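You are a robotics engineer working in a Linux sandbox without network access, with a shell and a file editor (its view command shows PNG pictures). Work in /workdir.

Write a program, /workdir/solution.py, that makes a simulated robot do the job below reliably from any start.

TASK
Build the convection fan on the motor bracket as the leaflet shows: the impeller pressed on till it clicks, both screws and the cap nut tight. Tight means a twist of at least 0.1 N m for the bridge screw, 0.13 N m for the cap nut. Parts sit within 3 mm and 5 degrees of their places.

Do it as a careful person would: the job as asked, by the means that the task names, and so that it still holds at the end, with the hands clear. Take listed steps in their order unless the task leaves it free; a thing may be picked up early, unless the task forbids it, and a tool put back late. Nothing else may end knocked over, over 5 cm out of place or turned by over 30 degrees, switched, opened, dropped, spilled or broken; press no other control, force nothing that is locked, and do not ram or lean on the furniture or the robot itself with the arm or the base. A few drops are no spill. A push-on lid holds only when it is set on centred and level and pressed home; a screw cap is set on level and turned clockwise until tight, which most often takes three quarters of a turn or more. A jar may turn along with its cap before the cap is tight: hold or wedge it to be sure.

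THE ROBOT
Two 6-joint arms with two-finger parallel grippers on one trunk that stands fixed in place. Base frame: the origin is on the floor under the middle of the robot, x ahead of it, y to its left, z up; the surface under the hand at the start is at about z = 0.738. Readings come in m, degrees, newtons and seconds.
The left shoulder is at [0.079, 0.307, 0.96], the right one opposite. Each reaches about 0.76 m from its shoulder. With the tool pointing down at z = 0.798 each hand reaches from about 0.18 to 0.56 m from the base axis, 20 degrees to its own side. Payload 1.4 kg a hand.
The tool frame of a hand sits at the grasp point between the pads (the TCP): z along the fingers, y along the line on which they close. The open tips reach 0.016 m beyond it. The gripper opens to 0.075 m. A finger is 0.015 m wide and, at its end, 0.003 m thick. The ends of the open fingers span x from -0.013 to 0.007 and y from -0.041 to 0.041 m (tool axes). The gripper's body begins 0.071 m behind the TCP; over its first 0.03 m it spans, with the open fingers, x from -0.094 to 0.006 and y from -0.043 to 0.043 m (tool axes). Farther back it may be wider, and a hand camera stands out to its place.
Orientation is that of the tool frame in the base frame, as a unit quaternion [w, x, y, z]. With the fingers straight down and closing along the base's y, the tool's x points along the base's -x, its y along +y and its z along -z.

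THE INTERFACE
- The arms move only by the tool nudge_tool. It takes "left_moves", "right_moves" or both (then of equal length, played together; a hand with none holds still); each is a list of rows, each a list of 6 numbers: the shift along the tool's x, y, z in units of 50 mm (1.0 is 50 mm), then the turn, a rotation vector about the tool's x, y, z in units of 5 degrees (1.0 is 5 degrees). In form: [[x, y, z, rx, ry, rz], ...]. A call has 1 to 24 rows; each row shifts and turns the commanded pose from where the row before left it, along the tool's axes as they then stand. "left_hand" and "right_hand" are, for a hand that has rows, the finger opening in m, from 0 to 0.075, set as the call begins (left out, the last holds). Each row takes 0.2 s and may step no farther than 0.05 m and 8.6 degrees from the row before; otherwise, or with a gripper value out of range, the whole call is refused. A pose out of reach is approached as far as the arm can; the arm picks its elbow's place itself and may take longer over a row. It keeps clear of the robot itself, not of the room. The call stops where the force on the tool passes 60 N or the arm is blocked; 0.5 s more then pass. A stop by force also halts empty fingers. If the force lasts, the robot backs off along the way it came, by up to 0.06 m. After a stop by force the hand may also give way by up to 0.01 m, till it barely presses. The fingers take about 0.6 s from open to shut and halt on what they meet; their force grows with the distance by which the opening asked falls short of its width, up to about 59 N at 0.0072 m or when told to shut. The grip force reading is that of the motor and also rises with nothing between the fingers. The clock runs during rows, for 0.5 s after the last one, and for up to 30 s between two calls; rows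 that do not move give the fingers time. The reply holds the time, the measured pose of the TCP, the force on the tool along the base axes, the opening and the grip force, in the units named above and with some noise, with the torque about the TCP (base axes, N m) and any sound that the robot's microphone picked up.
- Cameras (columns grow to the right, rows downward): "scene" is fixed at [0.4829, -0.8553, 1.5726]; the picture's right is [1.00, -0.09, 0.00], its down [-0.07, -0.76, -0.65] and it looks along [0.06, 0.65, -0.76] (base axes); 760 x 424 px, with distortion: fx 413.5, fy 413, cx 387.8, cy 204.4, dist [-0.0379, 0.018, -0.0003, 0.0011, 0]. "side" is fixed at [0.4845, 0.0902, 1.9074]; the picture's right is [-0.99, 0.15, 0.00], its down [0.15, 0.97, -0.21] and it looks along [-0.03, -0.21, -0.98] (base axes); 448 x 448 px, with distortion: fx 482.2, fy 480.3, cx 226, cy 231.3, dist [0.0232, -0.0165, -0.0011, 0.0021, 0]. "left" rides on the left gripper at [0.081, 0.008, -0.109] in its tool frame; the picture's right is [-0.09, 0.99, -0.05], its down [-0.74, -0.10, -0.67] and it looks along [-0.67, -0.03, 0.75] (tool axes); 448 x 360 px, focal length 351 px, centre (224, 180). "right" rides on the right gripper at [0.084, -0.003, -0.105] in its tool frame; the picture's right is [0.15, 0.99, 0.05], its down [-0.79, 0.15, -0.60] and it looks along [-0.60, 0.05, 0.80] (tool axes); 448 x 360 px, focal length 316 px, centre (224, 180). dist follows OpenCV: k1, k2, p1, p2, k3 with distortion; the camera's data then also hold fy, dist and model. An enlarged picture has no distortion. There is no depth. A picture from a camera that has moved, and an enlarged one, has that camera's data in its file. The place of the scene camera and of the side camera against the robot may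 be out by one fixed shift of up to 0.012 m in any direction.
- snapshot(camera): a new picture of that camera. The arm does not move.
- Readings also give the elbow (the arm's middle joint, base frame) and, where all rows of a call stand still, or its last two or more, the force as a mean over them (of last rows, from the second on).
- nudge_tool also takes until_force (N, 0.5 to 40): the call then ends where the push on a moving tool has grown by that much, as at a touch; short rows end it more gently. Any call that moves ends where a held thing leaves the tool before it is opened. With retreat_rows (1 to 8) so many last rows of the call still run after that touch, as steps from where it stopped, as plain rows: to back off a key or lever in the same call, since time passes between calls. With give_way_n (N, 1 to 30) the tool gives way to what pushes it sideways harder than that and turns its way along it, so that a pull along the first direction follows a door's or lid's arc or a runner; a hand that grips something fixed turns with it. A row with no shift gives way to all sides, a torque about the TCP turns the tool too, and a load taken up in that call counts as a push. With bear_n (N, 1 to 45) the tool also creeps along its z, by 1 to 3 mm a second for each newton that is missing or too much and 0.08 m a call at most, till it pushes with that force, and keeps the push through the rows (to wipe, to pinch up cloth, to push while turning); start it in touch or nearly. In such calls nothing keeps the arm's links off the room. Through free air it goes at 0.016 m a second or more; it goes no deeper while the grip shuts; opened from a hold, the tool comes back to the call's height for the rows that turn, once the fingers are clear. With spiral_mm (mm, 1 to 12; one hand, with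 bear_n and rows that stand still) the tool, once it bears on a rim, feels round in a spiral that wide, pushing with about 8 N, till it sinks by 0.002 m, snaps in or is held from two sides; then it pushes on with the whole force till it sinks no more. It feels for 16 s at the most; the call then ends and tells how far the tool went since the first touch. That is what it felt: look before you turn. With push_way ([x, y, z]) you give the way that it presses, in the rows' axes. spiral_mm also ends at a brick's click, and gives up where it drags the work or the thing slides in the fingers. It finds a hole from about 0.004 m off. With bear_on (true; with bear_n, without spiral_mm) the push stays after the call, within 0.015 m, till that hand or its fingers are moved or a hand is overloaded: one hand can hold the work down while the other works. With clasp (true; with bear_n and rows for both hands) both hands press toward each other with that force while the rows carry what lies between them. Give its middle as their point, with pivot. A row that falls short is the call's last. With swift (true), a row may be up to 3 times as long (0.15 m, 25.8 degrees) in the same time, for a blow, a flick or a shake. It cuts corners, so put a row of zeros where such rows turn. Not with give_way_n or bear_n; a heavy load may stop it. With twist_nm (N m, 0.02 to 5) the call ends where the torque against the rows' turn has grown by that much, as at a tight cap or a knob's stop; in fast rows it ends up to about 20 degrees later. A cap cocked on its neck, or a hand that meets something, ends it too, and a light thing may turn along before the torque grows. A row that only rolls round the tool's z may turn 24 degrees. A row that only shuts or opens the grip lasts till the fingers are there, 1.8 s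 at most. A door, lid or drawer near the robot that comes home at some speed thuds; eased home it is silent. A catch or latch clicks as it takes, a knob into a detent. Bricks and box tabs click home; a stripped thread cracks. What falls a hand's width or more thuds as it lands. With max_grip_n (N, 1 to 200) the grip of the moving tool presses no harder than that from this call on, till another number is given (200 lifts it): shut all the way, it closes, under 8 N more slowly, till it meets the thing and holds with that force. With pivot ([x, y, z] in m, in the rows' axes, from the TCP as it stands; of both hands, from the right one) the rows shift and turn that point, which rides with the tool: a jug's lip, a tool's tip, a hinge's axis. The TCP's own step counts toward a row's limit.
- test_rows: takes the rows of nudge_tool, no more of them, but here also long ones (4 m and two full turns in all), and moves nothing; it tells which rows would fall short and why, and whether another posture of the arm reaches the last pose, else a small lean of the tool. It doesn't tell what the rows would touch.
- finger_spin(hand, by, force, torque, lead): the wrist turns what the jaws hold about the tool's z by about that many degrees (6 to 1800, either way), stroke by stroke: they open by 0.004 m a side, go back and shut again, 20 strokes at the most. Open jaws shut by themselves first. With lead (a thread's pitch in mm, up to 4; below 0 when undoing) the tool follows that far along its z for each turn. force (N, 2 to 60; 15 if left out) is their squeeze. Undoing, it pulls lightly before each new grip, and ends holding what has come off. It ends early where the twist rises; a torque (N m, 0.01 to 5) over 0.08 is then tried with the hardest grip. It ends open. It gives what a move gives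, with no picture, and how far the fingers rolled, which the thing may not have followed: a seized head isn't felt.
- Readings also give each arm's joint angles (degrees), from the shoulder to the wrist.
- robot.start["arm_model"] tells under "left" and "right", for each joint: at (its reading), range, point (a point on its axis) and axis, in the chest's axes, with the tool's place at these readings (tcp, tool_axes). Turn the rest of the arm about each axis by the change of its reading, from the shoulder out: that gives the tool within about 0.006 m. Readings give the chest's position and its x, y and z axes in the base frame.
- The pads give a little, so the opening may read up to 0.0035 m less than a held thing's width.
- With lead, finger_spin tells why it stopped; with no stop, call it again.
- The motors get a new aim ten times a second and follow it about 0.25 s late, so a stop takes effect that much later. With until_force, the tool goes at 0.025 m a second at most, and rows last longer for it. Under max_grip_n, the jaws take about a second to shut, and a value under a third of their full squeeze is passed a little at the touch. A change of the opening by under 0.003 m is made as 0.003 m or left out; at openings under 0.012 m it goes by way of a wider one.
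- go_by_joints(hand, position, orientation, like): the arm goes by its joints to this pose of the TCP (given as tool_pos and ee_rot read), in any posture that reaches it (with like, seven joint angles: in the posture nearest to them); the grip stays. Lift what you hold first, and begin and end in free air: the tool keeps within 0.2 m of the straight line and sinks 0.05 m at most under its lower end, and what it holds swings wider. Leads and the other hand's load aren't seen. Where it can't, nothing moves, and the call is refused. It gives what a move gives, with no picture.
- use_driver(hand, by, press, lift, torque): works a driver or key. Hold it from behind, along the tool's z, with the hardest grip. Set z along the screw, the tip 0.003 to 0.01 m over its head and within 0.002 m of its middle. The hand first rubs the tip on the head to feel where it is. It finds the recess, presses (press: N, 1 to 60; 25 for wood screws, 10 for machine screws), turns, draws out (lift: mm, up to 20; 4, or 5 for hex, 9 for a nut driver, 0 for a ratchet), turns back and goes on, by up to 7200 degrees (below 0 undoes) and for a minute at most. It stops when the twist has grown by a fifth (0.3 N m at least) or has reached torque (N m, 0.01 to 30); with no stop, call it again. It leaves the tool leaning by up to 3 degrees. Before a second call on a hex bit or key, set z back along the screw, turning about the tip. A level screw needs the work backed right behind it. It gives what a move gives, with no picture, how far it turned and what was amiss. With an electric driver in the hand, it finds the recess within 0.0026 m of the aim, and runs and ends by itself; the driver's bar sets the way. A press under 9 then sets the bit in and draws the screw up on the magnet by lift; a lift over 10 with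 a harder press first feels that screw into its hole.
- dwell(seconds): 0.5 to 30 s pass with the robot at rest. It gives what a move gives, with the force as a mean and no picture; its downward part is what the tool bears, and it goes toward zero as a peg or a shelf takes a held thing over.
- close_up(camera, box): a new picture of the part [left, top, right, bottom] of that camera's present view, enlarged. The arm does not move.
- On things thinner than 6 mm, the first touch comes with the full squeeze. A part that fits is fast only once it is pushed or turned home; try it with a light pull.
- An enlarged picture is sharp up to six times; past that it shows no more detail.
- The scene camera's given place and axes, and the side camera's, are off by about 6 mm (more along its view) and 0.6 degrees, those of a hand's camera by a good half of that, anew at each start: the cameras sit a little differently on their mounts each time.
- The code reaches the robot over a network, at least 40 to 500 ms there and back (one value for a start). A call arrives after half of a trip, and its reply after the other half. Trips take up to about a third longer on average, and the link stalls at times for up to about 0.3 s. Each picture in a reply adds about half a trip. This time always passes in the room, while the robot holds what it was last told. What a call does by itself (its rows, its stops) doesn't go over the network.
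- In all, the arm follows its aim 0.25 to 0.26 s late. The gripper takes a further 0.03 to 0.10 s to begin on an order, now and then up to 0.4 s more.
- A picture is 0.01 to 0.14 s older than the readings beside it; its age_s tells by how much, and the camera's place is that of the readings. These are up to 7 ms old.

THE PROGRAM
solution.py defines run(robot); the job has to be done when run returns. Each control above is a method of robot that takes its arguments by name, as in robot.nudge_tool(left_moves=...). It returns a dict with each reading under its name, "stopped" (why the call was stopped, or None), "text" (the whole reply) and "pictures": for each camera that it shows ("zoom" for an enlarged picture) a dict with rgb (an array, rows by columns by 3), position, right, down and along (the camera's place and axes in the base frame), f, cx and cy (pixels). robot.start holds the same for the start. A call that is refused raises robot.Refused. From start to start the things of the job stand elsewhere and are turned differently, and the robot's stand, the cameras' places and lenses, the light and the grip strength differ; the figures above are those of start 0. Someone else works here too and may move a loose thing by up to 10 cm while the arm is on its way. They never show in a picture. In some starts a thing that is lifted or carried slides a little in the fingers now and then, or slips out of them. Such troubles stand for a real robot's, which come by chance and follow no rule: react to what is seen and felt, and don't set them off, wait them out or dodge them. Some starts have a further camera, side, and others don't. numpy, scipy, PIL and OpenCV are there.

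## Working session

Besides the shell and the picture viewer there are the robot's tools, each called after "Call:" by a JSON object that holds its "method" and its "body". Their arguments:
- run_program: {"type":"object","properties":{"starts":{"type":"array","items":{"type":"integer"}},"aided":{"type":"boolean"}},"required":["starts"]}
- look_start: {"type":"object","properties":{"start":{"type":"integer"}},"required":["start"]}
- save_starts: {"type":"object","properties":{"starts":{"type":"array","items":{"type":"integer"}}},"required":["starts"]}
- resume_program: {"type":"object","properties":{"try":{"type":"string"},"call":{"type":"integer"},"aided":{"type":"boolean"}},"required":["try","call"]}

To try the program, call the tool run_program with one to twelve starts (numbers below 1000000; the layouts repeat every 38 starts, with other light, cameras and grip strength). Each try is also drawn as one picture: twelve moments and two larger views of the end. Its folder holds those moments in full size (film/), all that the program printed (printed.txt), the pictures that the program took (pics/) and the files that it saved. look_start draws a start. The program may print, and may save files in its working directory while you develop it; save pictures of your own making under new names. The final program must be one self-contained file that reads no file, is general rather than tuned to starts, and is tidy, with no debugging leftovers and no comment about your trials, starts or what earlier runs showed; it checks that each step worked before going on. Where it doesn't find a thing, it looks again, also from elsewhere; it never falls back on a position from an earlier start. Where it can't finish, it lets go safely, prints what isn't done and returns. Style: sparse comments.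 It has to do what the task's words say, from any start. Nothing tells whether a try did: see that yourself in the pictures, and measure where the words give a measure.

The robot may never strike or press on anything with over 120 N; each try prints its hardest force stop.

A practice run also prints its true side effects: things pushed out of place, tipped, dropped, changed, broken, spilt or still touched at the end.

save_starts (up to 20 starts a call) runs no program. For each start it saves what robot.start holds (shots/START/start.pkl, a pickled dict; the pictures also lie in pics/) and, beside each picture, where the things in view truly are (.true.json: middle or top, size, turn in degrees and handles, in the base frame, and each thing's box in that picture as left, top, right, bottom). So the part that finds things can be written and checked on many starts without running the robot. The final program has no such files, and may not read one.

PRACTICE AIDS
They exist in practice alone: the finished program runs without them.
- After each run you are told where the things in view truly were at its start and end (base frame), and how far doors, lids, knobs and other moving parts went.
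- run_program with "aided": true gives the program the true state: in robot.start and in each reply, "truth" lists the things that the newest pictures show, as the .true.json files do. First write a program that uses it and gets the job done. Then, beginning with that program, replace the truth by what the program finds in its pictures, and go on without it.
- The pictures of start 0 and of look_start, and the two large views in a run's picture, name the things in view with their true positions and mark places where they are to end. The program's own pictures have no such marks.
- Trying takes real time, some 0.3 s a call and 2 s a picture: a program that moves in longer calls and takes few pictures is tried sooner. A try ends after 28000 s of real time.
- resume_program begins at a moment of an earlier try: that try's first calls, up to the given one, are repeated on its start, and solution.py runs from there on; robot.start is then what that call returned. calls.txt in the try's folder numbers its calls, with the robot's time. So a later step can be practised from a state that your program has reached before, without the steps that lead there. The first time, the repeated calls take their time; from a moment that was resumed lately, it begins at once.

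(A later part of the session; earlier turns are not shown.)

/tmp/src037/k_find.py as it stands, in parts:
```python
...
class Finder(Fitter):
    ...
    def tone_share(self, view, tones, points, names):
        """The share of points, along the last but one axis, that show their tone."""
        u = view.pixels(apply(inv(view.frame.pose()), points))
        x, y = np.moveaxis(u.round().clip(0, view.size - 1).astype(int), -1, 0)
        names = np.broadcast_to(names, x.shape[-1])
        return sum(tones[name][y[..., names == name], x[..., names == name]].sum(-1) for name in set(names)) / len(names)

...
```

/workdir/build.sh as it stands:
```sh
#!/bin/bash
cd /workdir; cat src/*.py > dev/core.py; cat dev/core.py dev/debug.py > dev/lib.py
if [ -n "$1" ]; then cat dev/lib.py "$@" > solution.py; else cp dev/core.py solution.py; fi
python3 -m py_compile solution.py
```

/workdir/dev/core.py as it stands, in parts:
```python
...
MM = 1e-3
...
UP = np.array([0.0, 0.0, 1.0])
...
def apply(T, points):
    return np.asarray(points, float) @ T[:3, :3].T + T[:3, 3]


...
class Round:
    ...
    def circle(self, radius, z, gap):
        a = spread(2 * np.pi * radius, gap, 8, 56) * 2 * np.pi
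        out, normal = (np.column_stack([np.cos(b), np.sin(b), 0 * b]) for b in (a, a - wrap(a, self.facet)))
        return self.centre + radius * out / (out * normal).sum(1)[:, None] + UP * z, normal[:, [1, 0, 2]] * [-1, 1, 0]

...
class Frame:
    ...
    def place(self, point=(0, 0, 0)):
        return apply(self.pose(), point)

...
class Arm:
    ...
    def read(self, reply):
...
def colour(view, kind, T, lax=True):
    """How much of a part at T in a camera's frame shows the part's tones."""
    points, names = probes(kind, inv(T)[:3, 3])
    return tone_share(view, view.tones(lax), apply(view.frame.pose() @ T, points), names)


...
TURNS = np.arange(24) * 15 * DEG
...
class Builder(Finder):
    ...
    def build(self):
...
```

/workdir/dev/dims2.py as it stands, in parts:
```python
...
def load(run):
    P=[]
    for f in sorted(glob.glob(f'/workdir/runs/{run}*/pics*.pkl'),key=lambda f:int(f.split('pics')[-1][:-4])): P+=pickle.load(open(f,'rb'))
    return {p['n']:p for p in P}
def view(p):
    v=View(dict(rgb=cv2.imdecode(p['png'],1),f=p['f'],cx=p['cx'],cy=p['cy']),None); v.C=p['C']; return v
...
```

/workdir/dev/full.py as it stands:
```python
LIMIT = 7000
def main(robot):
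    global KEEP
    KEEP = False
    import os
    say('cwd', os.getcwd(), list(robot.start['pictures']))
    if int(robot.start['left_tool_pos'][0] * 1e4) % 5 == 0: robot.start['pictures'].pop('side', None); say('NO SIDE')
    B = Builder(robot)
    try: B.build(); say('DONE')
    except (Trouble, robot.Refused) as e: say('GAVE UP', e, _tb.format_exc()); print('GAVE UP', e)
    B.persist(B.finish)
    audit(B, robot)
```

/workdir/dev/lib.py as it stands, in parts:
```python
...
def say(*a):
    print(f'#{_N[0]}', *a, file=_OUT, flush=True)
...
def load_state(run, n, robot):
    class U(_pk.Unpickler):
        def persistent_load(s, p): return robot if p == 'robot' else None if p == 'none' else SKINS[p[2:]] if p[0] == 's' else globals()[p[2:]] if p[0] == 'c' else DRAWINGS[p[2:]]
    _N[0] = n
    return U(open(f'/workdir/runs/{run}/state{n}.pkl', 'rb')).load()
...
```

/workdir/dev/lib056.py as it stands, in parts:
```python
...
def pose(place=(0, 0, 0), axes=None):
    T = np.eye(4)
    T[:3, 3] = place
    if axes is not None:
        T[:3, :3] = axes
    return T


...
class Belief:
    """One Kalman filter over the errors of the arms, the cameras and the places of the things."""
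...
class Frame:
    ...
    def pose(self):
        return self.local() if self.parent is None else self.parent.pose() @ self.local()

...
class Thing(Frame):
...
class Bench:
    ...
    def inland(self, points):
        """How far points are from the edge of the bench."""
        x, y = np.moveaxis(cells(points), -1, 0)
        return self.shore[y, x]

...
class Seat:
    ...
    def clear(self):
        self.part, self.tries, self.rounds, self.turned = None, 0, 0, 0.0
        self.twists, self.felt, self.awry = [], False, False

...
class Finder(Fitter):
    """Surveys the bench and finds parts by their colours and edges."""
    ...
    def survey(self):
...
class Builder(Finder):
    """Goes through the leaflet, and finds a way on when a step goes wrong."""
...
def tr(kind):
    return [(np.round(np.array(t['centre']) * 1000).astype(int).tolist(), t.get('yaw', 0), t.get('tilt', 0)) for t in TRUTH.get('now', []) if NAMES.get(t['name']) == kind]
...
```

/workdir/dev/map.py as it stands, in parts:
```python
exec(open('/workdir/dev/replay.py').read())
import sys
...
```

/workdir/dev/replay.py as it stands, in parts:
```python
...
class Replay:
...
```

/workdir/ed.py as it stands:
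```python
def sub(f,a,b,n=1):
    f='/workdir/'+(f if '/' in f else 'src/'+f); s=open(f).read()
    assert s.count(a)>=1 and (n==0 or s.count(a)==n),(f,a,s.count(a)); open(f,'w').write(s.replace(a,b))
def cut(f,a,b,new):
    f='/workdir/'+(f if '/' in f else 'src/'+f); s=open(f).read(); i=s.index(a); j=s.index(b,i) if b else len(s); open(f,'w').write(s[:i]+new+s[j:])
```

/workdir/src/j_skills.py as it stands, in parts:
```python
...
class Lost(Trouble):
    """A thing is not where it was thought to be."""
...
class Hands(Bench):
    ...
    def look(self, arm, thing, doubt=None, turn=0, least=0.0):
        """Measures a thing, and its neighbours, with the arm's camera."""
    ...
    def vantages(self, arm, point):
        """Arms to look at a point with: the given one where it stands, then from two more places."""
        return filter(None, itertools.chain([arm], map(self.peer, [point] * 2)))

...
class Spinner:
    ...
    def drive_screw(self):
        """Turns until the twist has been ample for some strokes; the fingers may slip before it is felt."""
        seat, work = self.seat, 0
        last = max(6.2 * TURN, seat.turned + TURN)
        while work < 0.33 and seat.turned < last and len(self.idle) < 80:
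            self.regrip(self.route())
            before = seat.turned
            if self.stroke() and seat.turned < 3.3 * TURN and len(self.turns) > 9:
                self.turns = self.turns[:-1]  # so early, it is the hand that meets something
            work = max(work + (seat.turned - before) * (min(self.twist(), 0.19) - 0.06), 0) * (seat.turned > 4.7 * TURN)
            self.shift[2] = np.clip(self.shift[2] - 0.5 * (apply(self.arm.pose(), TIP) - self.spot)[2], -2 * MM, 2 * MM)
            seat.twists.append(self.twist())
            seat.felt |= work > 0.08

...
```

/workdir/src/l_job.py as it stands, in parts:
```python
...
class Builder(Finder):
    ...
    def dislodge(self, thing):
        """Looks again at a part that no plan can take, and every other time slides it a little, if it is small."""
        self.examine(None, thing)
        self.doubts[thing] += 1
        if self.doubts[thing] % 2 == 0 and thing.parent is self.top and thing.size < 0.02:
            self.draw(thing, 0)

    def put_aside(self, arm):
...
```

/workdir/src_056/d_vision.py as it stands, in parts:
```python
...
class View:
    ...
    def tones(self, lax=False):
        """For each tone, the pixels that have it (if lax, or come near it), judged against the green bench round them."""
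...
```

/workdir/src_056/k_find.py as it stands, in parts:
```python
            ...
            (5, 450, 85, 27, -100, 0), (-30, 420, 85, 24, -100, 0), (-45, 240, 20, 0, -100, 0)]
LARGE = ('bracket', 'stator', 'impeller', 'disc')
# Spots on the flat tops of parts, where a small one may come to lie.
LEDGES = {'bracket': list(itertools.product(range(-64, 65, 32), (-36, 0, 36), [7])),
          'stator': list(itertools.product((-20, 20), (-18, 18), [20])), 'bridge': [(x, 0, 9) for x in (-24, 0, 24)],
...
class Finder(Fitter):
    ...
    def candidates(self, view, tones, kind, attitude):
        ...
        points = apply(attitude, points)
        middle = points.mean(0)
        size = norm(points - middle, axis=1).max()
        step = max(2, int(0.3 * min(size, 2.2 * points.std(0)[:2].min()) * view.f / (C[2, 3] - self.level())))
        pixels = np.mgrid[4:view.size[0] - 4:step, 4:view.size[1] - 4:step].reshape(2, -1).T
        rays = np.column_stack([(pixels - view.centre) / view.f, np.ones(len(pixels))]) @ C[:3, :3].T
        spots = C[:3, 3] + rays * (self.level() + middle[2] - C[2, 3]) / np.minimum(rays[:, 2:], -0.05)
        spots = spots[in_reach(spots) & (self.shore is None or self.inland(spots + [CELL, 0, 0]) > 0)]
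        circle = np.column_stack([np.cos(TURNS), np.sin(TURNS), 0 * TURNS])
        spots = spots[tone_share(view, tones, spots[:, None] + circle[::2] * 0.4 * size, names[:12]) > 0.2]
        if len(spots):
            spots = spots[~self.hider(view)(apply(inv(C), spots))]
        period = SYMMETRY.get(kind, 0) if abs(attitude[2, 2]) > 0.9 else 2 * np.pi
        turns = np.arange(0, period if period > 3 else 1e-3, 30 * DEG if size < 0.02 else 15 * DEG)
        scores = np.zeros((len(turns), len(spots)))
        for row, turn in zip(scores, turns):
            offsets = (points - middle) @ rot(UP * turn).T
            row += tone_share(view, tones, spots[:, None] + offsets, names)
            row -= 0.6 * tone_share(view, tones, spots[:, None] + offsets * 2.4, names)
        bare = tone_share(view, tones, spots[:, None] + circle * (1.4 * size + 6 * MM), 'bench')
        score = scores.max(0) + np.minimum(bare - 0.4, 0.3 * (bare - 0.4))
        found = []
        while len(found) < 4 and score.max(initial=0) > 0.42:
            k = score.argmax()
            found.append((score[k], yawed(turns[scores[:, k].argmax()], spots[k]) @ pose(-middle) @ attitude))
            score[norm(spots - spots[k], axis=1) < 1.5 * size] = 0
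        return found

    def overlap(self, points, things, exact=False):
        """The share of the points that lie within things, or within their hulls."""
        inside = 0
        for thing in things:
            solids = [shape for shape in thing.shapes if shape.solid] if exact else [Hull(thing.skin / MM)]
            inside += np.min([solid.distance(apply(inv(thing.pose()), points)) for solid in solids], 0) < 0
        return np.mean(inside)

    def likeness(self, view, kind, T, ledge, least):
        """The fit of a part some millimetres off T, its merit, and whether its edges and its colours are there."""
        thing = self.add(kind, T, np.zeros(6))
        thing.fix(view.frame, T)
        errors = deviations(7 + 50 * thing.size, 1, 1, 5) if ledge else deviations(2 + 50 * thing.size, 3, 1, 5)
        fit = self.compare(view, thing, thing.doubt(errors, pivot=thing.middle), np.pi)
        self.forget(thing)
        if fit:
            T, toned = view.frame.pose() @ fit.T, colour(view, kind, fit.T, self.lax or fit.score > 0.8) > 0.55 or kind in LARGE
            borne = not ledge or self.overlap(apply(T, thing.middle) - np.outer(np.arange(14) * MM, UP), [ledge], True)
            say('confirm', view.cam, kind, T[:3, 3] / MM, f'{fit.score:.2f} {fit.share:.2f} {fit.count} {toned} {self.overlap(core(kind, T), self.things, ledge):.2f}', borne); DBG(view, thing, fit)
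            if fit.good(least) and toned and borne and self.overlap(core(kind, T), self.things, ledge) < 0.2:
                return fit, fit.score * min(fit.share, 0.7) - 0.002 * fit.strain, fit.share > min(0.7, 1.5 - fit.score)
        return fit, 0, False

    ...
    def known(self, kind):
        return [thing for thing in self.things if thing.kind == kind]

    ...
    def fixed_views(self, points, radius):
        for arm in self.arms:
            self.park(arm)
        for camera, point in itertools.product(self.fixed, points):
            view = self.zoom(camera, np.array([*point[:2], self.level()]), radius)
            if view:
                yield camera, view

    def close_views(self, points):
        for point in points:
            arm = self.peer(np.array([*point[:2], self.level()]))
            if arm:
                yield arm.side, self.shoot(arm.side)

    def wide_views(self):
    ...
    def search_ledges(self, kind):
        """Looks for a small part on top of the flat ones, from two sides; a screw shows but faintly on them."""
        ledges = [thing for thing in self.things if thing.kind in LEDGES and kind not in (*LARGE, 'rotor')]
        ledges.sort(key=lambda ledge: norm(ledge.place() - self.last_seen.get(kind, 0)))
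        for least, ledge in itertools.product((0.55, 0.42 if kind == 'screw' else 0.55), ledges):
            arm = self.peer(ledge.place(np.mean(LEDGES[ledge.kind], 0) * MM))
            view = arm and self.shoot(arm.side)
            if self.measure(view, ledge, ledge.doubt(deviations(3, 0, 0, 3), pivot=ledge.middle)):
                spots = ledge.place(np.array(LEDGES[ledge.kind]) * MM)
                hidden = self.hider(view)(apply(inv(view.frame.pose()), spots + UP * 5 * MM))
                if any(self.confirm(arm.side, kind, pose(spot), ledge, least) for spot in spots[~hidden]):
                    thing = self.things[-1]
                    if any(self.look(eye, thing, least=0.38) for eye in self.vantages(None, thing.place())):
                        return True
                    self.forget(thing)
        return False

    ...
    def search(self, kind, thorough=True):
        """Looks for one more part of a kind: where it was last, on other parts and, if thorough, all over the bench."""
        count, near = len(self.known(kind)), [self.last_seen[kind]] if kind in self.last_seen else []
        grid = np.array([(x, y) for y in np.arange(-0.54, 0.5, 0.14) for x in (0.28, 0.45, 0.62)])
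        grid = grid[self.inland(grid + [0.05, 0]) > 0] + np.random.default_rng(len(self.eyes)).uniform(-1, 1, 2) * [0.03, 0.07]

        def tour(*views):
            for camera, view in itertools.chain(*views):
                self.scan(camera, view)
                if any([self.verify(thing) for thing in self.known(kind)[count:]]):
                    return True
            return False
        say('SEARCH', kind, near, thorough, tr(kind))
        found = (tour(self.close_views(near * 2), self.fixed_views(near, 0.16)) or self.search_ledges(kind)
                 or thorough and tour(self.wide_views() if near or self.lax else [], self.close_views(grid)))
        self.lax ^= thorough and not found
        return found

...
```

```bash
cd /workdir && cat > /tmp/e1.py <<'E'
exec(open('/workdir/ed.py').read())
sub('k_find.py', """colour(view, kind, fit.T, self.lax or fit.score > 0.8) > 0.55 or kind in LARGE
            borne = not ledge or self.overlap(apply(T, thing.middle) - np.outer(np.arange(14) * MM, UP), [ledge], True)
""", """colour(view, kind, fit.T, self.lax or fit.score > 0.72) > 0.55 or kind in LARGE
            middle = apply(T, thing.middle)
            if ledge:
                borne = self.overlap(middle - np.outer(np.arange(14) * MM, UP), [ledge], True)
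            else:
                borne = fit.score > 0.7 or tone_share(view, view.tones(True), middle + CIRCLE * (thing.size + 3 * MM), 'bench') > 0.1
""")
sub('k_find.py', """        circle = np.column_stack([np.cos(TURNS), np.sin(TURNS), 0 * TURNS])
        spots = spots[tone_share(view, tones, spots[:, None] + circle[::2]""", """        spots = spots[tone_share(view, tones, spots[:, None] + CIRCLE[::2]""")
sub('k_find.py', "spots[:, None] + circle * (1.4", "spots[:, None] + CIRCLE * (1.4")
sub('k_find.py', """LARGE = ('bracket', 'stator', 'impeller', 'disc')
""", """LARGE = ('bracket', 'stator', 'impeller', 'disc')
CIRCLE = np.column_stack([np.cos(TURNS), np.sin(TURNS), 0 * TURNS])
""")
sub('k_find.py', """                    thing = self.things[-1]
                    if any(self.look(eye, thing, least=0.38) for eye in self.vantages(None, thing.place())):
""", """                    *twins, thing = self.known(kind)
                    apart = all(norm((thing.place(thing.middle) - twin.place(twin.middle))[:2]) > 7 * MM for twin in twins)
                    if apart and any(self.look(eye, thing, least=0.38) for eye in self.vantages(None, thing.place())):
""")
sub('k_find.py', """        found = (tour(self.close_views(near * 2), self.fixed_views(near, 0.16)) or self.search_ledges(kind)
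""", """        self.doubts[kind] += 1
        misled = self.doubts[kind] % 3 == 0  # what keeps being found in one place may only look like the part
        found = (misled and tour(self.wide_views())
                 or tour(self.close_views(near * 2), self.fixed_views(near, 0.16)) or self.search_ledges(kind)
""")
sub('l_job.py', """        self.doubts[thing] += 1
        if self.doubts[thing] % 2 == 0""", """        self.doubts[thing] += 1
        if self.doubts[thing] > 2 and thing.parent is not self.top:
            raise Lost(thing)
        if self.doubts[thing] % 2 == 0""")
sub('j_skills.py', "self.spot)[2], -2 * MM, 2 * MM)", "self.spot)[2], -3 * MM, 2 * MM)")
E
python3 /tmp/e1.py; grep -n -A26 "def tones" src/d_vision.py; sed -n 1,60p dev/replay.py; cat det.sh; sed -n 1,50p dev/det.py
```

```text
72:    def tones(self, lax=False):
73-        """For each tone, the pixels that have it (if lax, or come near it), judged against the green bench round them."""
74-        red, green, blue = cv2.split(np.log(self.soft - 13))
75-        colour = np.dstack([(red + green + blue) / 3, green - (red + blue) / 2, (red - blue) / 2])
76-        small = cv2.resize(colour, None, fx=0.25, fy=0.25, interpolation=cv2.INTER_AREA)
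77-        bare = abs(small[..., 2] + 0.05) < 0.2
78-        if bare.mean() > 0.1:
79-            bare &= small[..., 1] > np.percentile(small[bare, 1], 88) - 0.05
80-            self.greens.append(np.median(small[bare], 0))
81-        usual = np.median(self.greens or [(4.8, 0.18, 0)], 0).astype(np.float32)
82-        bare = ((small[..., 1] > 0.81 * usual[1] - 0.034) & (abs(small[..., 2] - usual[2]) < 0.12))[..., None]
83-        sums = cv2.GaussianBlur(np.dstack([small * bare, bare]), (0, 0), 10)
84-        ground = cv2.resize((sums[..., :3] + 0.02 * usual) / (sums[..., 3:] + 0.02), colour.shape[1::-1])
85-        colour -= ground
86-        colour[..., 1] /= 0.5 * ground[..., 1] + 0.09
87-        tones = {}
88-        for tone, ranges in TONES.items():
89-            low, high = np.transpose(ranges)
90-            leeway = np.array([0.2, 0.6 if low[2] > 0 else 0.08, 0.04]) * (lax and tone != 'bench')
91-            tones[tone] = cv2.inRange(colour, low - leeway, high + leeway) > 0
92-        tones['steel'] |= tones['dark']
93-        tones['black'] |= tones['dark']
94-        return tones
95-
96-    def slide(self, u, normals, reach, shrink):
97-        """How well an outline matches at each shift up to reach: the shifts and their scores."""
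98-        maps, n = self.edge_maps(shrink), int(np.ceil(reach / shrink))
exec(open('/workdir/dev/off.py').read())
import json,glob,os,re
os.makedirs('/tmp/rp',exist_ok=True); os.chdir('/tmp/rp'); KEEP=False
class End(Exception): pass
def picture(run,n,_c={}):
    if run not in _c:
        F=sorted((f for f in glob.glob(f'/workdir/runs/{run}/pics/*.png') if '/000_' not in f),key=lambda f:int(os.path.basename(f).split('_')[0]))
        N=[int(l.split()[0]) for l in open(f'/workdir/runs/{run}/calls.txt') if 'close_up' in l or 'snapshot' in l]
        assert len(F)==len(N),(len(F),len(N)); _c[run]=dict(zip(N,F))
    f=_c[run][n]
    return f.split('_')[-1][:-4],dict(json.load(open(f[:-3]+'json')),rgb=cv2.imread(f)[...,::-1].copy())
class Replay:
    Refused=RuntimeError
    def __init__(s,run,last=1e9):
        s.run=run; s.last=last; s.C={c[0]:c for c in _pk.load(open(f'/workdir/runs/{run}/log.pkl','rb'))[0]}
    def __getattr__(s,name):
        if name.startswith('__'): raise AttributeError
        def call(**kw):
            _N[0]+=1; n,nm,k,r=s.C[_N[0]]
            pic=name in('snapshot','close_up')
            if n>s.last or pic!=(nm in('snapshot','close_up')): raise End(n)
            if 'truth' in r: TRUTH['now']=r['truth']
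            if pic: p=picture(s.run,n)[1]; r=dict(r,pictures={'zoom':p,kw['camera']:p})
            return r
        return call
def before(run,n): return max(k for k in (int(re.search(r'state(\d+)',f)[1]) for f in glob.glob(f'/workdir/runs/{run}/state*.pkl')) if k<=n)
cd /workdir; ./build.sh; export OMP_NUM_THREADS=1 OPENBLAS_NUM_THREADS=1; python3 dev/det.py 0 2 4 5 > /tmp/a 2>&1 & python3 dev/det.py 6 7 9 12 > /tmp/b 2>&1; wait; cat /tmp/a /tmp/b
python3 -c "
import cv2,numpy as np; cv2.imwrite('pics/m.png',np.vstack([cv2.imread('/tmp/m0.png'),cv2.imread('/tmp/m6.png')]))"
exec(open('/workdir/dev/off.py').read()); exec(open('/workdir/dev/fake.py').read())
KEEP=False; Arm.relax=lambda s:0; Builder.search=lambda s,*k:0; LOG=[]
def say(*a): LOG.append(a)
IM=[]
def DBG(v,t,f):
    im=draw(v,[(t.shapes,f.T,(0,0,255),None)],2); u=v.pixels(apply(f.T,t.middle))*2; r=int(v.f*2*(t.size*1.6+.004)/f.T[2,3]); LOG[-1]+=(cv2.resize(cv2.getRectSubPix(im,(2*r,2*r),tuple(u)),(160,160),interpolation=cv2.INTER_AREA),)
LOOKOUTS=[l for l in LOOKOUTS if l[2]>20]
for n in map(int,sys.argv[1:]):
    R=Fake(n); B=Builder(R); t0=_time.time(); LOG.clear()
    lev=np.mean([t['centre'][2]-t['size'][2]/2 for t in R.truth if NAMES[t['name']] not in('washer','screw')])
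    TP=[(NAMES[t['name']],true_pose(t,lev)) for t in R.truth]; TP+=[('rest',T) for k,T in TP if k=='washer']
    def err(k,p): return min(norm((T[:3,3]-p)[:2]) for kk,T in TP if kk==k)
    B.park=lambda a:0; B.visit=lambda a,*st:R.goto(B,R.stops[12*(a.side=='right')+[0,1,2,3,4,7,8,10,11][LOOKOUTS.index(st)]])
    for A in B.arms: A.read(R.O[0]['replies'][A.side=='right'])
    S=B.survey(); B.robot=None; del B.park,B.visit
    for A in B.arms: A.robot=None

    _P(open(f'/tmp/sv{n}.pkl','wb')).dump((B,S,TP,lev))
    print(n,'fresh',[t.kind for t in B.fresh],[a[1:] for a in LOG if a[0]=='unconfirmed'])
    print(n,'end',dict(B.missing()),R.n,round(_time.time()-t0),'level',(B.level()-lev)/MM,[(t.kind,round(err(t.kind,t.place())/MM)) for t in B.things if err(t.kind,t.place())>.012])
    for a,b in zip(LOG,LOG[1:]):
        if b[0]=='confirm':
            e=err(b[2],b[3]*MM); sc=float(b[4].split()[0])
            if (e<.03 and (sc<.6 or float(b[4].split()[3])<.6)) or (e>=.03 and sc>.46): cv2.putText(b[5],f'{n} {b[1]} {b[2]}',(2,12),0,.4,(0,255,255) if e<.03 else (255,0,255)); cv2.putText(b[5],b[4].replace('0.','.'),(2,155),0,.4,(255,255,255)); IM.append(b[5])
IM=IM[:36]; IM+=[IM[0]*0]*(-len(IM)%12); cv2.imwrite(f'/tmp/m{sys.argv[1]}.png',np.vstack([np.hstack(IM[k:k+12]) for k in range(0,len(IM),12)]))
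```

```bash
cd /workdir && ./build.sh dev/full.py; cp final_053.py solution.py; cat dev/off.py | head -20; grep -n "log.pkl" dev/debug.py; cat dev/e19.py | head -30; ls runs/053_start103/pics | head -3; ls runs/055_start104/pics | head -3; ls runs/055_start104 | grep -v "^f0" | head; nproc
```

```text
exec(open('/workdir/dev/lib.py').read())
import sys; _OUT=sys.stdout; SAVE_FITS=False
63:        _pk.dump((_CALLS, _FITS), open('log.pkl', 'wb'))
LIMIT = 3000
_carve = carve
def carve(sights, level):
    _pk.dump(([(cv2.imencode('.png', v.rgb)[1], v.f, v.centre, C, v.cam, np.packbits(v.tones()['bench'])) for v, C in sights], level), open('sights.pkl', 'wb'))
    return _carve(sights, level)
def main(robot):
    global KEEP
    KEEP = False
    b = next(t for t in robot.start['truth'] if t['name'] == 'motor bracket')
    B = Builder(robot)
    if norm(np.array(b['centre'][:2]) - [0.56, 0.15]) < 0.01:
        B.survey(); save_state(B); return
    try: B.build(); say('DONE')
    except (Trouble, robot.Refused) as e: say('GAVE UP', e, _tb.format_exc()); print('GAVE UP', e)
    B.persist(B.finish)
    audit(B, robot)
log.pkl
log.txt
printed.txt
solution.py
state107.pkl
state129.pkl
state152.pkl
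state173.pkl
state188.pkl
state198.pkl
2ls: cannot access 'runs/053_start103/pics': No such file or directory
ls: cannot access 'runs/055_start104/pics': No such file or directory
```

```bash
cd /workdir && sed -n 44,70p src/g_world.py; grep -n "robot.start" src/*.py; sed -n 25,70p dev/debug.py; ls shots | tr '\n' ' '
```

```text
    def __init__(self, robot):
        self.robot, self.belief, self.things = robot, Belief(), []
        self.top = Frame(self.belief, None, pose(UP * 0.738), deviations(0, 8, 0.05, 0))
        self.arms = [Arm(robot, side, self.belief) for side in ('left', 'right')]
        self.arms[1].partner, self.arms[0].partner = self.arms
        self.lenses = robot.start['pictures']
        self.cameras = {arm.side: arm.camera for arm in self.arms}
        self.clutter = np.array(list(itertools.product(np.arange(0.5, 0.8, 0.01), np.arange(-0.7, 0.7, 0.01), [0.98])))
        self.shore, self.failed, self.eyes, self.greens = None, [], [], {name: [] for name in self.lenses}
        self.fixed = [name for name in self.lenses if name not in self.cameras]
        for name in self.fixed:
            self.cameras[name] = Frame(self.belief, None, camera_pose(self.lenses[name]), deviations(8, 11, 0.6, 0.6))

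    def level(self):
        return self.top.place()[2]

    def inland(self, points):
        """How far points are from the edge of the bench."""
        x, y = np.moveaxis(cells(points), -1, 0)
        return self.shore[y, x]

    def add(self, kind, T, errors, support=None):
        support = support or self.top
        thing = Thing(kind, self.belief, support, inv(support.pose()) @ T, np.zeros(6))
        thing.loosen(thing.doubt(errors, pivot=thing.middle * [1, 1, thing.kind == 'screw']))
        self.things.append(thing)
        return thing
src/f_arm.py:47:        model = robot.start['arm_model'][side]
src/f_arm.py:48:        self.base = np.array(model['point'][0]) * [1, 1, 0] + robot.start['chest position']
src/f_arm.py:57:        self.read(robot.start)
src/f_arm.py:59:        tool = pose(robot.start[side + '_tool_pos'], (np.array(model['tool_axes']) @ robot.start['chest axes']).T)
src/f_arm.py:60:        lens = robot.start['pictures'][side]
src/g_world.py:49:        self.lenses = robot.start['pictures']
    for shapes, T, col, hid in items:
        P = outline(shapes, T, 4 * T[2, 3] / view.f)[0]; P = apply(T, P)
        if hid: P = P[~hid(P)]
        for x, y in view.pixels(P).clip(-9, 3000): cv2.circle(im, (int(round((x + .5) * sc - .5)), int(round((y + .5) * sc - .5))), sc // 2, col, -1)
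    return im
_shoot = Bench.shoot
def shoot(self, camera, box=None):
    v = _shoot(self, camera, box); v.n = _N[0]; v.cam = camera
    if KEEP: _PICS.append(dict(n=v.n, cam=camera, png=cv2.imencode('.jpg', v.rgb, [1, 97])[1], f=v.f, cx=v.centre[0] + .5, cy=v.centre[1] + .5, C=v.frame.pose(), level=self.level(), arms=[(a.q.copy(), a.width, a.pose(), a.mount, a.camera.local(), a.play.copy(), a.held and a.held.kind) for a in self.arms], truth=TRUTH.get('now'), things=[(t.kind, t.pose()) for t in self.things]))
    return v
Bench.shoot = shoot
_match = match
def match(view, shapes, guesses, hidden):
    fit = _match(view, shapes, guesses, hidden); expected = guesses[len(guesses) // 2][0]
    name = next((n for n, s in DRAWINGS.items() if s is shapes or shapes[0] in s), 'other')
    if hasattr(view, 'n') and SAVE_FITS:
        C = view.frame.pose()
        if fit:
            say(f'   fit {view.cam} {name} score {fit.score:.2f} n {fit.count} share {fit.share:.2f} strain {fit.strain:.1f} d', C[:3, :3] @ (fit.T[:3, 3] - expected[:3, 3]) / MM, (C @ expected)[:3, :3] @ untwist(inv(expected) @ fit.T)[3:] / DEG)
            _FITS.append(dict(n=view.n, name=name, T=fit.T, info=fit.info, pull=fit.pull, score=fit.score, strain=fit.strain))
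        else: say(f'   fit {view.cam} {name} none')
        view.im = draw(view, [(shapes, fit.T, (0, 0, 255) if fit.good(.45) else (255, 0, 255), hidden)] if fit else [(shapes, expected, (255, 255, 0), hidden)], im=getattr(view, 'im', None)); view.k = getattr(view, 'k', 0) + 1
        if fit: cv2.putText(view.im, f'{name} {fit.score:.2f} {fit.strain:.0f}', (3, 15 + 13 * view.k), 0, .4, (0, 255, 255), 1)
        cv2.imwrite(f'f{view.n:04d}.jpg', view.im, [1, 90])
    return fit
def true_pose(t, level):
    k = NAMES[t['name']]; c = np.array(t['centre']); T = yawed(t['yaw'] * DEG, [c[0], c[1], level + (0.012 if k == 'washer' else 0)])
    if k == 'stator': T = T @ pose([-0.016, 0, 0])
    if k == 'screw': T = T @ yawed(np.pi / 2) @ pose([-.0078, 0, 0]) @ LYING['screw']
    return T
def run(robot):
    global _OUT
    _OUT = open('log.txt', 'w'); t0 = _time.time()
    if 'truth' in robot.start: TRUTH['now'] = robot.start['truth']
    try: main(Spy(robot))
    except Exception: say(_tb.format_exc()); print('EXC', _tb.format_exc()[-300:])
    finally:
        say('real', _time.time() - t0, 'cpu', _time.process_time(), 'MB', __import__('resource').getrusage(0).ru_maxrss // 1024)
        _pk.dump((_CALLS, _FITS), open('log.pkl', 'wb'))
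        for k in range(0, len(_PICS), 60): _pk.dump(_PICS[k:k + 60], open(f'pics{k // 60}.pkl', 'wb'))

def from_truth(B, robot):
    TR = [t for t in robot.start['truth'] if t['name'] in NAMES]
    level = np.mean([t['centre'][2] - t['size'][2] / 2 for t in TR if NAMES[t['name']] not in ('washer', 'screw')])
    B.top.T = pose(UP * level); B.belief.fade(B.top.own, .1, 0)
    for t in TR: B.add(NAMES[t['name']], true_pose(t, level), deviations(1.5, 0, 0, 1 if NAMES[t['name']] != 'screw' else 3))
0 1 10 104 11 12 13 14 142 15 16 17 18 180 19 2 218 3 4 5 6 7 8 9 
```

Call:
{"method": "save_starts", "body": {"starts": [107,96,138,176,214,145]}}

```text
shots/107: start.pkl, pics/000_scene.true.json, pics/000_right.true.json, pics/000_left.true.json, pics/000_side.true.json
shots/96: start.pkl, pics/000_scene.true.json, pics/000_right.true.json, pics/000_left.true.json, pics/000_side.true.json
shots/138: start.pkl, pics/000_scene.true.json, pics/000_right.true.json, pics/000_left.true.json, pics/000_side.true.json
shots/176: start.pkl, pics/000_scene.true.json, pics/000_right.true.json, pics/000_left.true.json, pics/000_side.true.json
shots/214: start.pkl, pics/000_scene.true.json, pics/000_right.true.json, pics/000_left.true.json, pics/000_side.true.json
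shots/145: start.pkl, pics/000_scene.true.json, pics/000_right.true.json, pics/000_left.true.json, pics/000_side.true.json
```

```bash
cd /workdir && cat > /tmp/r1.py <<'E'
src=open('/workdir/dev/replay.py').read().replace("exec(open('/workdir/dev/off.py').read())","exec(open('/workdir/dev/lib056.py').read()); import sys; _OUT=open('/dev/null','w'); SAVE_FITS=False")
exec(src)
CIRCLE = np.column_stack([np.cos(TURNS), np.sin(TURNS), 0 * TURNS])
_lk=Finder.likeness
OUT=[]
def lk(self,view,kind,T,ledge,least):
    r=_lk(self,view,kind,T,ledge,least); fit=r[0]
    if fit and fit.score>0.5:
        th=Thing(kind,Belief(),None,np.eye(4),np.zeros(6))
        m=apply(view.frame.pose()@fit.T,th.middle); n=len(view.greens)
        s=tone_share(view, view.tones(True), m + CIRCLE * (th.size + 3 * MM), 'bench'); del view.greens[n:]
        real=any(norm(np.array(t[0])[:2]*MM-m[:2])<0.022 for t in tr(kind))
        if r[2]: OUT.append(f"{'' if real else 'FALSE '}{kind} {fit.score:.2f}/{s:.2f}")
    return r
Finder.likeness=lk
for s in sys.argv[1:]:
    R=Replay(f'056_start{s}'); R.start=_pk.load(open(f'/workdir/shots/{s}/start.pkl','rb')); _N[0]=0; OUT.clear()
    B=Builder(R)
    try: B.survey()
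    except End as e: print('end',e)
    print(s,'; '.join(OUT),flush=True)
    if s=='214': print(B.inland(np.array([[.343,.159,0]])), B.inland(np.array([[x,.159,0] for x in np.arange(.3,.42,.01)])))
E
export OMP_NUM_THREADS=1 OPENBLAS_NUM_THREADS=1; (timeout 280 python3 /tmp/r1.py 214 107 96 > /tmp/a 2>&1 &  timeout 280 python3 /tmp/r1.py 138 176 145 > /tmp/b 2>&1; wait); cat /tmp/a /tmp/b
```

```text
214 bracket 0.92/1.00; impeller 0.77/1.00; stator 0.75/0.96; disc 0.80/1.00; nut 0.91/0.92; washer 0.93/0.00; long spacer 0.96/1.00; bush 0.90/1.00; bridge 0.90/0.96; long spacer 0.94/1.00; short spacer 0.96/1.00; collar 0.92/1.00; screw 0.75/1.00; short spacer 0.99/1.00; rotor 0.90/0.42; FALSE screw 0.62/0.29; FALSE screw 0.56/0.38
[0.02] [0.   0.   0.   0.   0.02 0.03 0.03 0.05 0.05 0.07 0.07 0.09]
107 bracket 0.83/0.88; washer 0.91/0.08; screw 0.83/1.00; stator 0.63/0.62; screw 0.76/0.88; disc 0.78/1.00; nut 0.90/1.00; long spacer 0.92/1.00; long spacer 0.92/1.00; short spacer 0.94/1.00; short spacer 0.96/1.00; collar 0.95/1.00; rotor 0.78/0.50; bush 0.90/1.00; impeller 0.76/1.00; bridge 0.95/0.88
96 bracket 0.72/0.88; impeller 0.75/0.58; stator 0.66/0.96; disc 0.65/0.96; bridge 0.78/0.83; rotor 0.80/0.67; nut 0.98/0.54; long spacer 0.95/0.92; short spacer 0.97/0.75; short spacer 0.97/0.67; bush 0.84/0.79; collar 0.96/0.75; screw 0.70/1.00; long spacer 0.96/1.00; screw 0.75/1.00; washer 0.96/0.25
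138 bracket 0.92/1.00; impeller 0.72/1.00; stator 0.72/0.96; disc 0.82/1.00; bridge 0.90/0.96; nut 0.92/1.00; washer 0.85/0.00; long spacer 0.96/1.00; short spacer 0.92/1.00; bush 0.92/1.00; screw 0.75/1.00; rotor 0.84/0.50; long spacer 0.95/1.00; collar 0.88/1.00; screw 0.70/1.00; short spacer 0.99/1.00
176 FALSE bracket 0.80/0.88; impeller 0.76/0.67; stator 0.69/0.92; disc 0.72/0.96; bridge 0.84/0.96; nut 0.92/0.50; washer 0.89/0.08; long spacer 0.94/0.71; long spacer 0.94/1.00; bush 0.94/0.96; screw 0.66/1.00; short spacer 0.94/1.00; collar 0.93/1.00; short spacer 0.94/0.67; rotor 0.82/0.58; screw 0.65/0.79
145 bracket 0.81/0.88; screw 0.66/0.88; impeller 0.68/1.00; stator 0.65/0.92; disc 0.78/1.00; nut 0.89/1.00; washer 0.89/0.00; long spacer 0.97/1.00; short spacer 0.97/1.00; short spacer 0.99/1.00; screw 0.65/1.00; bush 0.91/0.79; collar 0.95/1.00; long spacer 0.97/0.92; bridge 0.87/0.62; rotor 0.73/0.67
```

```bash
cd /workdir && cat > /tmp/e2.py <<'E'
exec(open('/workdir/ed.py').read())
sub('k_find.py', """            middle = apply(T, thing.middle)
            if ledge:
                borne = self.overlap(middle - np.outer(np.arange(14) * MM, UP), [ledge], True)
            else:
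                borne = fit.score > 0.7 or tone_share(view, view.tones(True), middle + CIRCLE * (thing.size + 3 * MM), 'bench') > 0.1
""", """            borne = not ledge or self.overlap(apply(T, thing.middle) - np.outer(np.arange(14) * MM, UP), [ledge], True)
""")
sub('k_find.py', """        spots = spots[tone_share(view, tones, spots[:, None] + CIRCLE[::2]""", """        circle = np.column_stack([np.cos(TURNS), np.sin(TURNS), 0 * TURNS])
        spots = spots[tone_share(view, tones, spots[:, None] + circle[::2]""")
sub('k_find.py', "spots[:, None] + CIRCLE * (1.4", "spots[:, None] + circle * (1.4")
sub('k_find.py', """CIRCLE = np.column_stack([np.cos(TURNS), np.sin(TURNS), 0 * TURNS])
""", "")
E
python3 /tmp/e2.py; diff -r src_056 src
cat > dev/res.py <<'E'
LIMIT = 1100
def main(robot):
    global KEEP
    KEEP = False
    B = load_state('056_start214', 988, robot)
    B.doubts['screw'] = 0
    class Enough(Exception): pass
    _mount = Builder.mount
    def mount(self, *a): raise Enough
    Builder.mount = mount
    try: B.build(); say('DONE')
    except Enough: say('DONE picked'); return
    except (Trouble, robot.Refused) as e: say('GAVE UP', e, _tb.format_exc()); print('GAVE UP', e)
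E
./build.sh dev/res.py
```

```text
diff -r src_056/j_skills.py src/j_skills.py
375c375
<             self.shift[2] = np.clip(self.shift[2] - 0.5 * (apply(self.arm.pose(), TIP) - self.spot)[2], -2 * MM, 2 * MM)
---
>             self.shift[2] = np.clip(self.shift[2] - 0.5 * (apply(self.arm.pose(), TIP) - self.spot)[2], -3 * MM, 2 * MM)
diff -r src_056/k_find.py src/k_find.py
108c108
<             T, toned = view.frame.pose() @ fit.T, colour(view, kind, fit.T, self.lax or fit.score > 0.8) > 0.55 or kind in LARGE
---
>             T, toned = view.frame.pose() @ fit.T, colour(view, kind, fit.T, self.lax or fit.score > 0.72) > 0.55 or kind in LARGE
238,239c238,240
<                     thing = self.things[-1]
<                     if any(self.look(eye, thing, least=0.38) for eye in self.vantages(None, thing.place())):
---
>                     *twins, thing = self.known(kind)
>                     apart = all(norm((thing.place(thing.middle) - twin.place(twin.middle))[:2]) > 7 * MM for twin in twins)
>                     if apart and any(self.look(eye, thing, least=0.38) for eye in self.vantages(None, thing.place())):
266c267,270
<         found = (tour(self.close_views(near * 2), self.fixed_views(near, 0.16)) or self.search_ledges(kind)
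---
>         self.doubts[kind] += 1
>         misled = self.doubts[kind] % 3 == 0  # what keeps being found in one place may only look like the part
>         found = (misled and tour(self.wide_views())
>                  or tour(self.close_views(near * 2), self.fixed_views(near, 0.16)) or self.search_ledges(kind)
diff -r src_056/l_job.py src/l_job.py
63a64,65
>         if self.doubts[thing] > 2 and thing.parent is not self.top:
>             raise Lost(thing)
```

Call:
{"method": "resume_program", "body": {"try": "056_start214", "call": 988, "aided": true}}

```text
start 214: the program ran to its end; ended at 1694 s after 0 calls; force stops 0; side effects: none; picture: runs/058_start214/film.png
truly, at the start (base frame, m): motor bracket middle [0.658, 0.049, 0.774], turned -66.0 degrees; long spacer middle [0.661, -0.078, 0.753], turned -180.0 degrees; short spacer middle [0.417, 0.201, 0.751], turned 79.0 degrees; long spacer middle [0.562, 0.3, 0.753], turned 79.0 degrees; short spacer middle [0.694, -0.331, 0.751], turned 94.0 degrees; motor rotor middle [0.419, 0.04, 0.805], turned 137.0 degrees; motor stator middle [0.571, 0.201, 0.76], turned -69.0 degrees; thrust bush middle [0.546, 0.032, 0.751], turned -91.0 degrees; bearing bridge middle [0.501, 0.032, 0.75], turned -50.0 degrees; cooling disc middle [0.455, -0.024, 0.751], turned -2.0 degrees; shaft collar middle [0.53, 0.382, 0.751], turned 129.0 degrees; fiber washer middle [0.497, 0.141, 0.761], turned -126.0 degrees; bridge screw middle [0.464, 0.087, 0.749], turned 75.0 degrees; bridge screw middle [0.683, 0.297, 0.749], turned 47.0 degrees; fan impeller middle [0.556, -0.213, 0.754], turned -36.0 degrees; cap nut middle [0.584, -0.373, 0.754], turned 122.0 degrees
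truly, at the end (base frame, m): motor bracket middle [0.42, 0.195, 0.774], turned -106.0 degrees; long spacer middle [0.413, 0.17, 0.76], turned -142.0 degrees; short spacer middle [0.426, 0.219, 0.794], turned 48.0 degrees; long spacer middle [0.427, 0.221, 0.76], turned -139.0 degrees; short spacer middle [0.412, 0.17, 0.794], turned 58.0 degrees; motor rotor middle [0.419, 0.195, 0.812], turned 158.0 degrees; motor stator middle [0.414, 0.179, 0.782], turned -106.0 degrees; thrust bush middle [0.419, 0.195, 0.794], turned -83.0 degrees; bearing bridge middle [0.419, 0.195, 0.804], turned -106.0 degrees; cooling disc middle [0.455, -0.024, 0.751], turned -2.0 degrees; shaft collar middle [0.53, 0.382, 0.751], turned 129.0 degrees; fiber washer middle [0.497, 0.141, 0.761], turned -126.0 degrees; bridge screw middle [0.427, 0.22, 0.804], turned 79.0 degrees; bridge screw middle [0.683, 0.297, 0.749], turned 47.0 degrees; fan impeller middle [0.556, -0.213, 0.754], turned -36.0 degrees; cap nut middle [0.584, -0.373, 0.754], turned 122.0 degrees
EXC olution.py", line 2766, in persist
    CHECKPOINT(self, pending)
    ~~~~~~~~~~^^^^^^^^^^^^^^^
  File "solution.py", line 2932, in CHECKPOINT
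    if _time.time() - _T0 > LIMIT: raise SystemError('time limit')
                                   ^^^^^^^^^^^^^^^^^^^^^^^^^^^^^^^
SystemError: time limit
```

```bash
cd /workdir && sed -i 's/^    global KEEP$/    global KEEP, _T0\n    _T0 = _time.time()/; s/LIMIT = 1100/LIMIT = 900/' dev/res.py && ./build.sh dev/res.py
```

```text
(no output)
```

Call:
{"method": "resume_program", "body": {"try": "056_start214", "call": 988, "aided": true}}

```text
start 214: the program ran to its end; ended at 2086 s after 165 calls; force stops 0; side effects: cf screw1 is still touched; picture: runs/059_start214/film.png
truly, at the start (base frame, m): motor bracket middle [0.658, 0.049, 0.774], turned -66.0 degrees; long spacer middle [0.661, -0.078, 0.753], turned -180.0 degrees; short spacer middle [0.417, 0.201, 0.751], turned 79.0 degrees; long spacer middle [0.562, 0.3, 0.753], turned 79.0 degrees; short spacer middle [0.694, -0.331, 0.751], turned 94.0 degrees; motor rotor middle [0.419, 0.04, 0.805], turned 137.0 degrees; motor stator middle [0.571, 0.201, 0.76], turned -69.0 degrees; thrust bush middle [0.546, 0.032, 0.751], turned -91.0 degrees; bearing bridge middle [0.501, 0.032, 0.75], turned -50.0 degrees; cooling disc middle [0.455, -0.024, 0.751], turned -2.0 degrees; shaft collar middle [0.53, 0.382, 0.751], turned 129.0 degrees; fiber washer middle [0.497, 0.141, 0.761], turned -126.0 degrees; bridge screw middle [0.464, 0.087, 0.749], turned 75.0 degrees; bridge screw middle [0.683, 0.297, 0.749], turned 47.0 degrees; fan impeller middle [0.556, -0.213, 0.754], turned -36.0 degrees; cap nut middle [0.584, -0.373, 0.754], turned 122.0 degrees
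truly, at the end (base frame, m): motor bracket middle [0.42, 0.195, 0.774], turned -106.0 degrees; motor rotor middle [0.419, 0.195, 0.812], turned 158.0 degrees; motor stator middle [0.414, 0.179, 0.782], turned -106.0 degrees; bearing bridge middle [0.419, 0.195, 0.804], turned -106.0 degrees; cooling disc middle [0.455, -0.024, 0.751], turned -2.0 degrees; shaft collar middle [0.53, 0.382, 0.751], turned 129.0 degrees; fiber washer middle [0.497, 0.141, 0.761], turned -126.0 degrees; bridge screw middle [0.427, 0.22, 0.804], turned 79.0 degrees; bridge screw middle [0.411, 0.055, 0.779], turned 79.0 degrees; fan impeller middle [0.556, -0.213, 0.754], turned -36.0 degrees; cap nut middle [0.584, -0.373, 0.754], turned 122.0 degrees; washer rest middle [0.496, 0.138, 0.752], turned -128.0 degrees; screw block middle [0.466, 0.336, 0.754], turned -102.0 degrees; rotor block middle [0.67, 0.21, 0.755], turned -27.0 degrees; electric cross screwdriver shaft middle [0.638, 0.353, 0.8], turned to -0.0 degrees (shut 0.0, open 360.0); tool block middle [0.639, 0.353, 0.78], turned -77.0 degrees
truly, parts that move: way bar (green end pushed in: it drives in; red: o slides from -5 (shut) to 5 (open) mm: 5 at the start, 5 to 5 on the way, 5 at the end; return box lid flap turns from 90 (shut) to 0 (open) degrees: 0 at the start, 0 to 0 on the way, 0 at the end; return box lid turns from 90 (shut) to 0 (open) degrees: 0 at the start, 0 to 0 on the way, 0 at the end; return box back wall turns from 90 (shut) to 0 (open) degrees: -0 at the start, -0 to -0 on the way, -0 at the end; electric cross screwdriver shaft turns from 0 (shut) to 360 (open) degrees: 0 at the start, 0 to 0 on the way, -0 at the end
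Trying again: the screw is not where it should be.
Trying again: the screw is not where it should be.
Trying again: the screw is not where it should be.
Trying again: the left arm was stopped in row 7 (left hand): the held thing left the tool.
```

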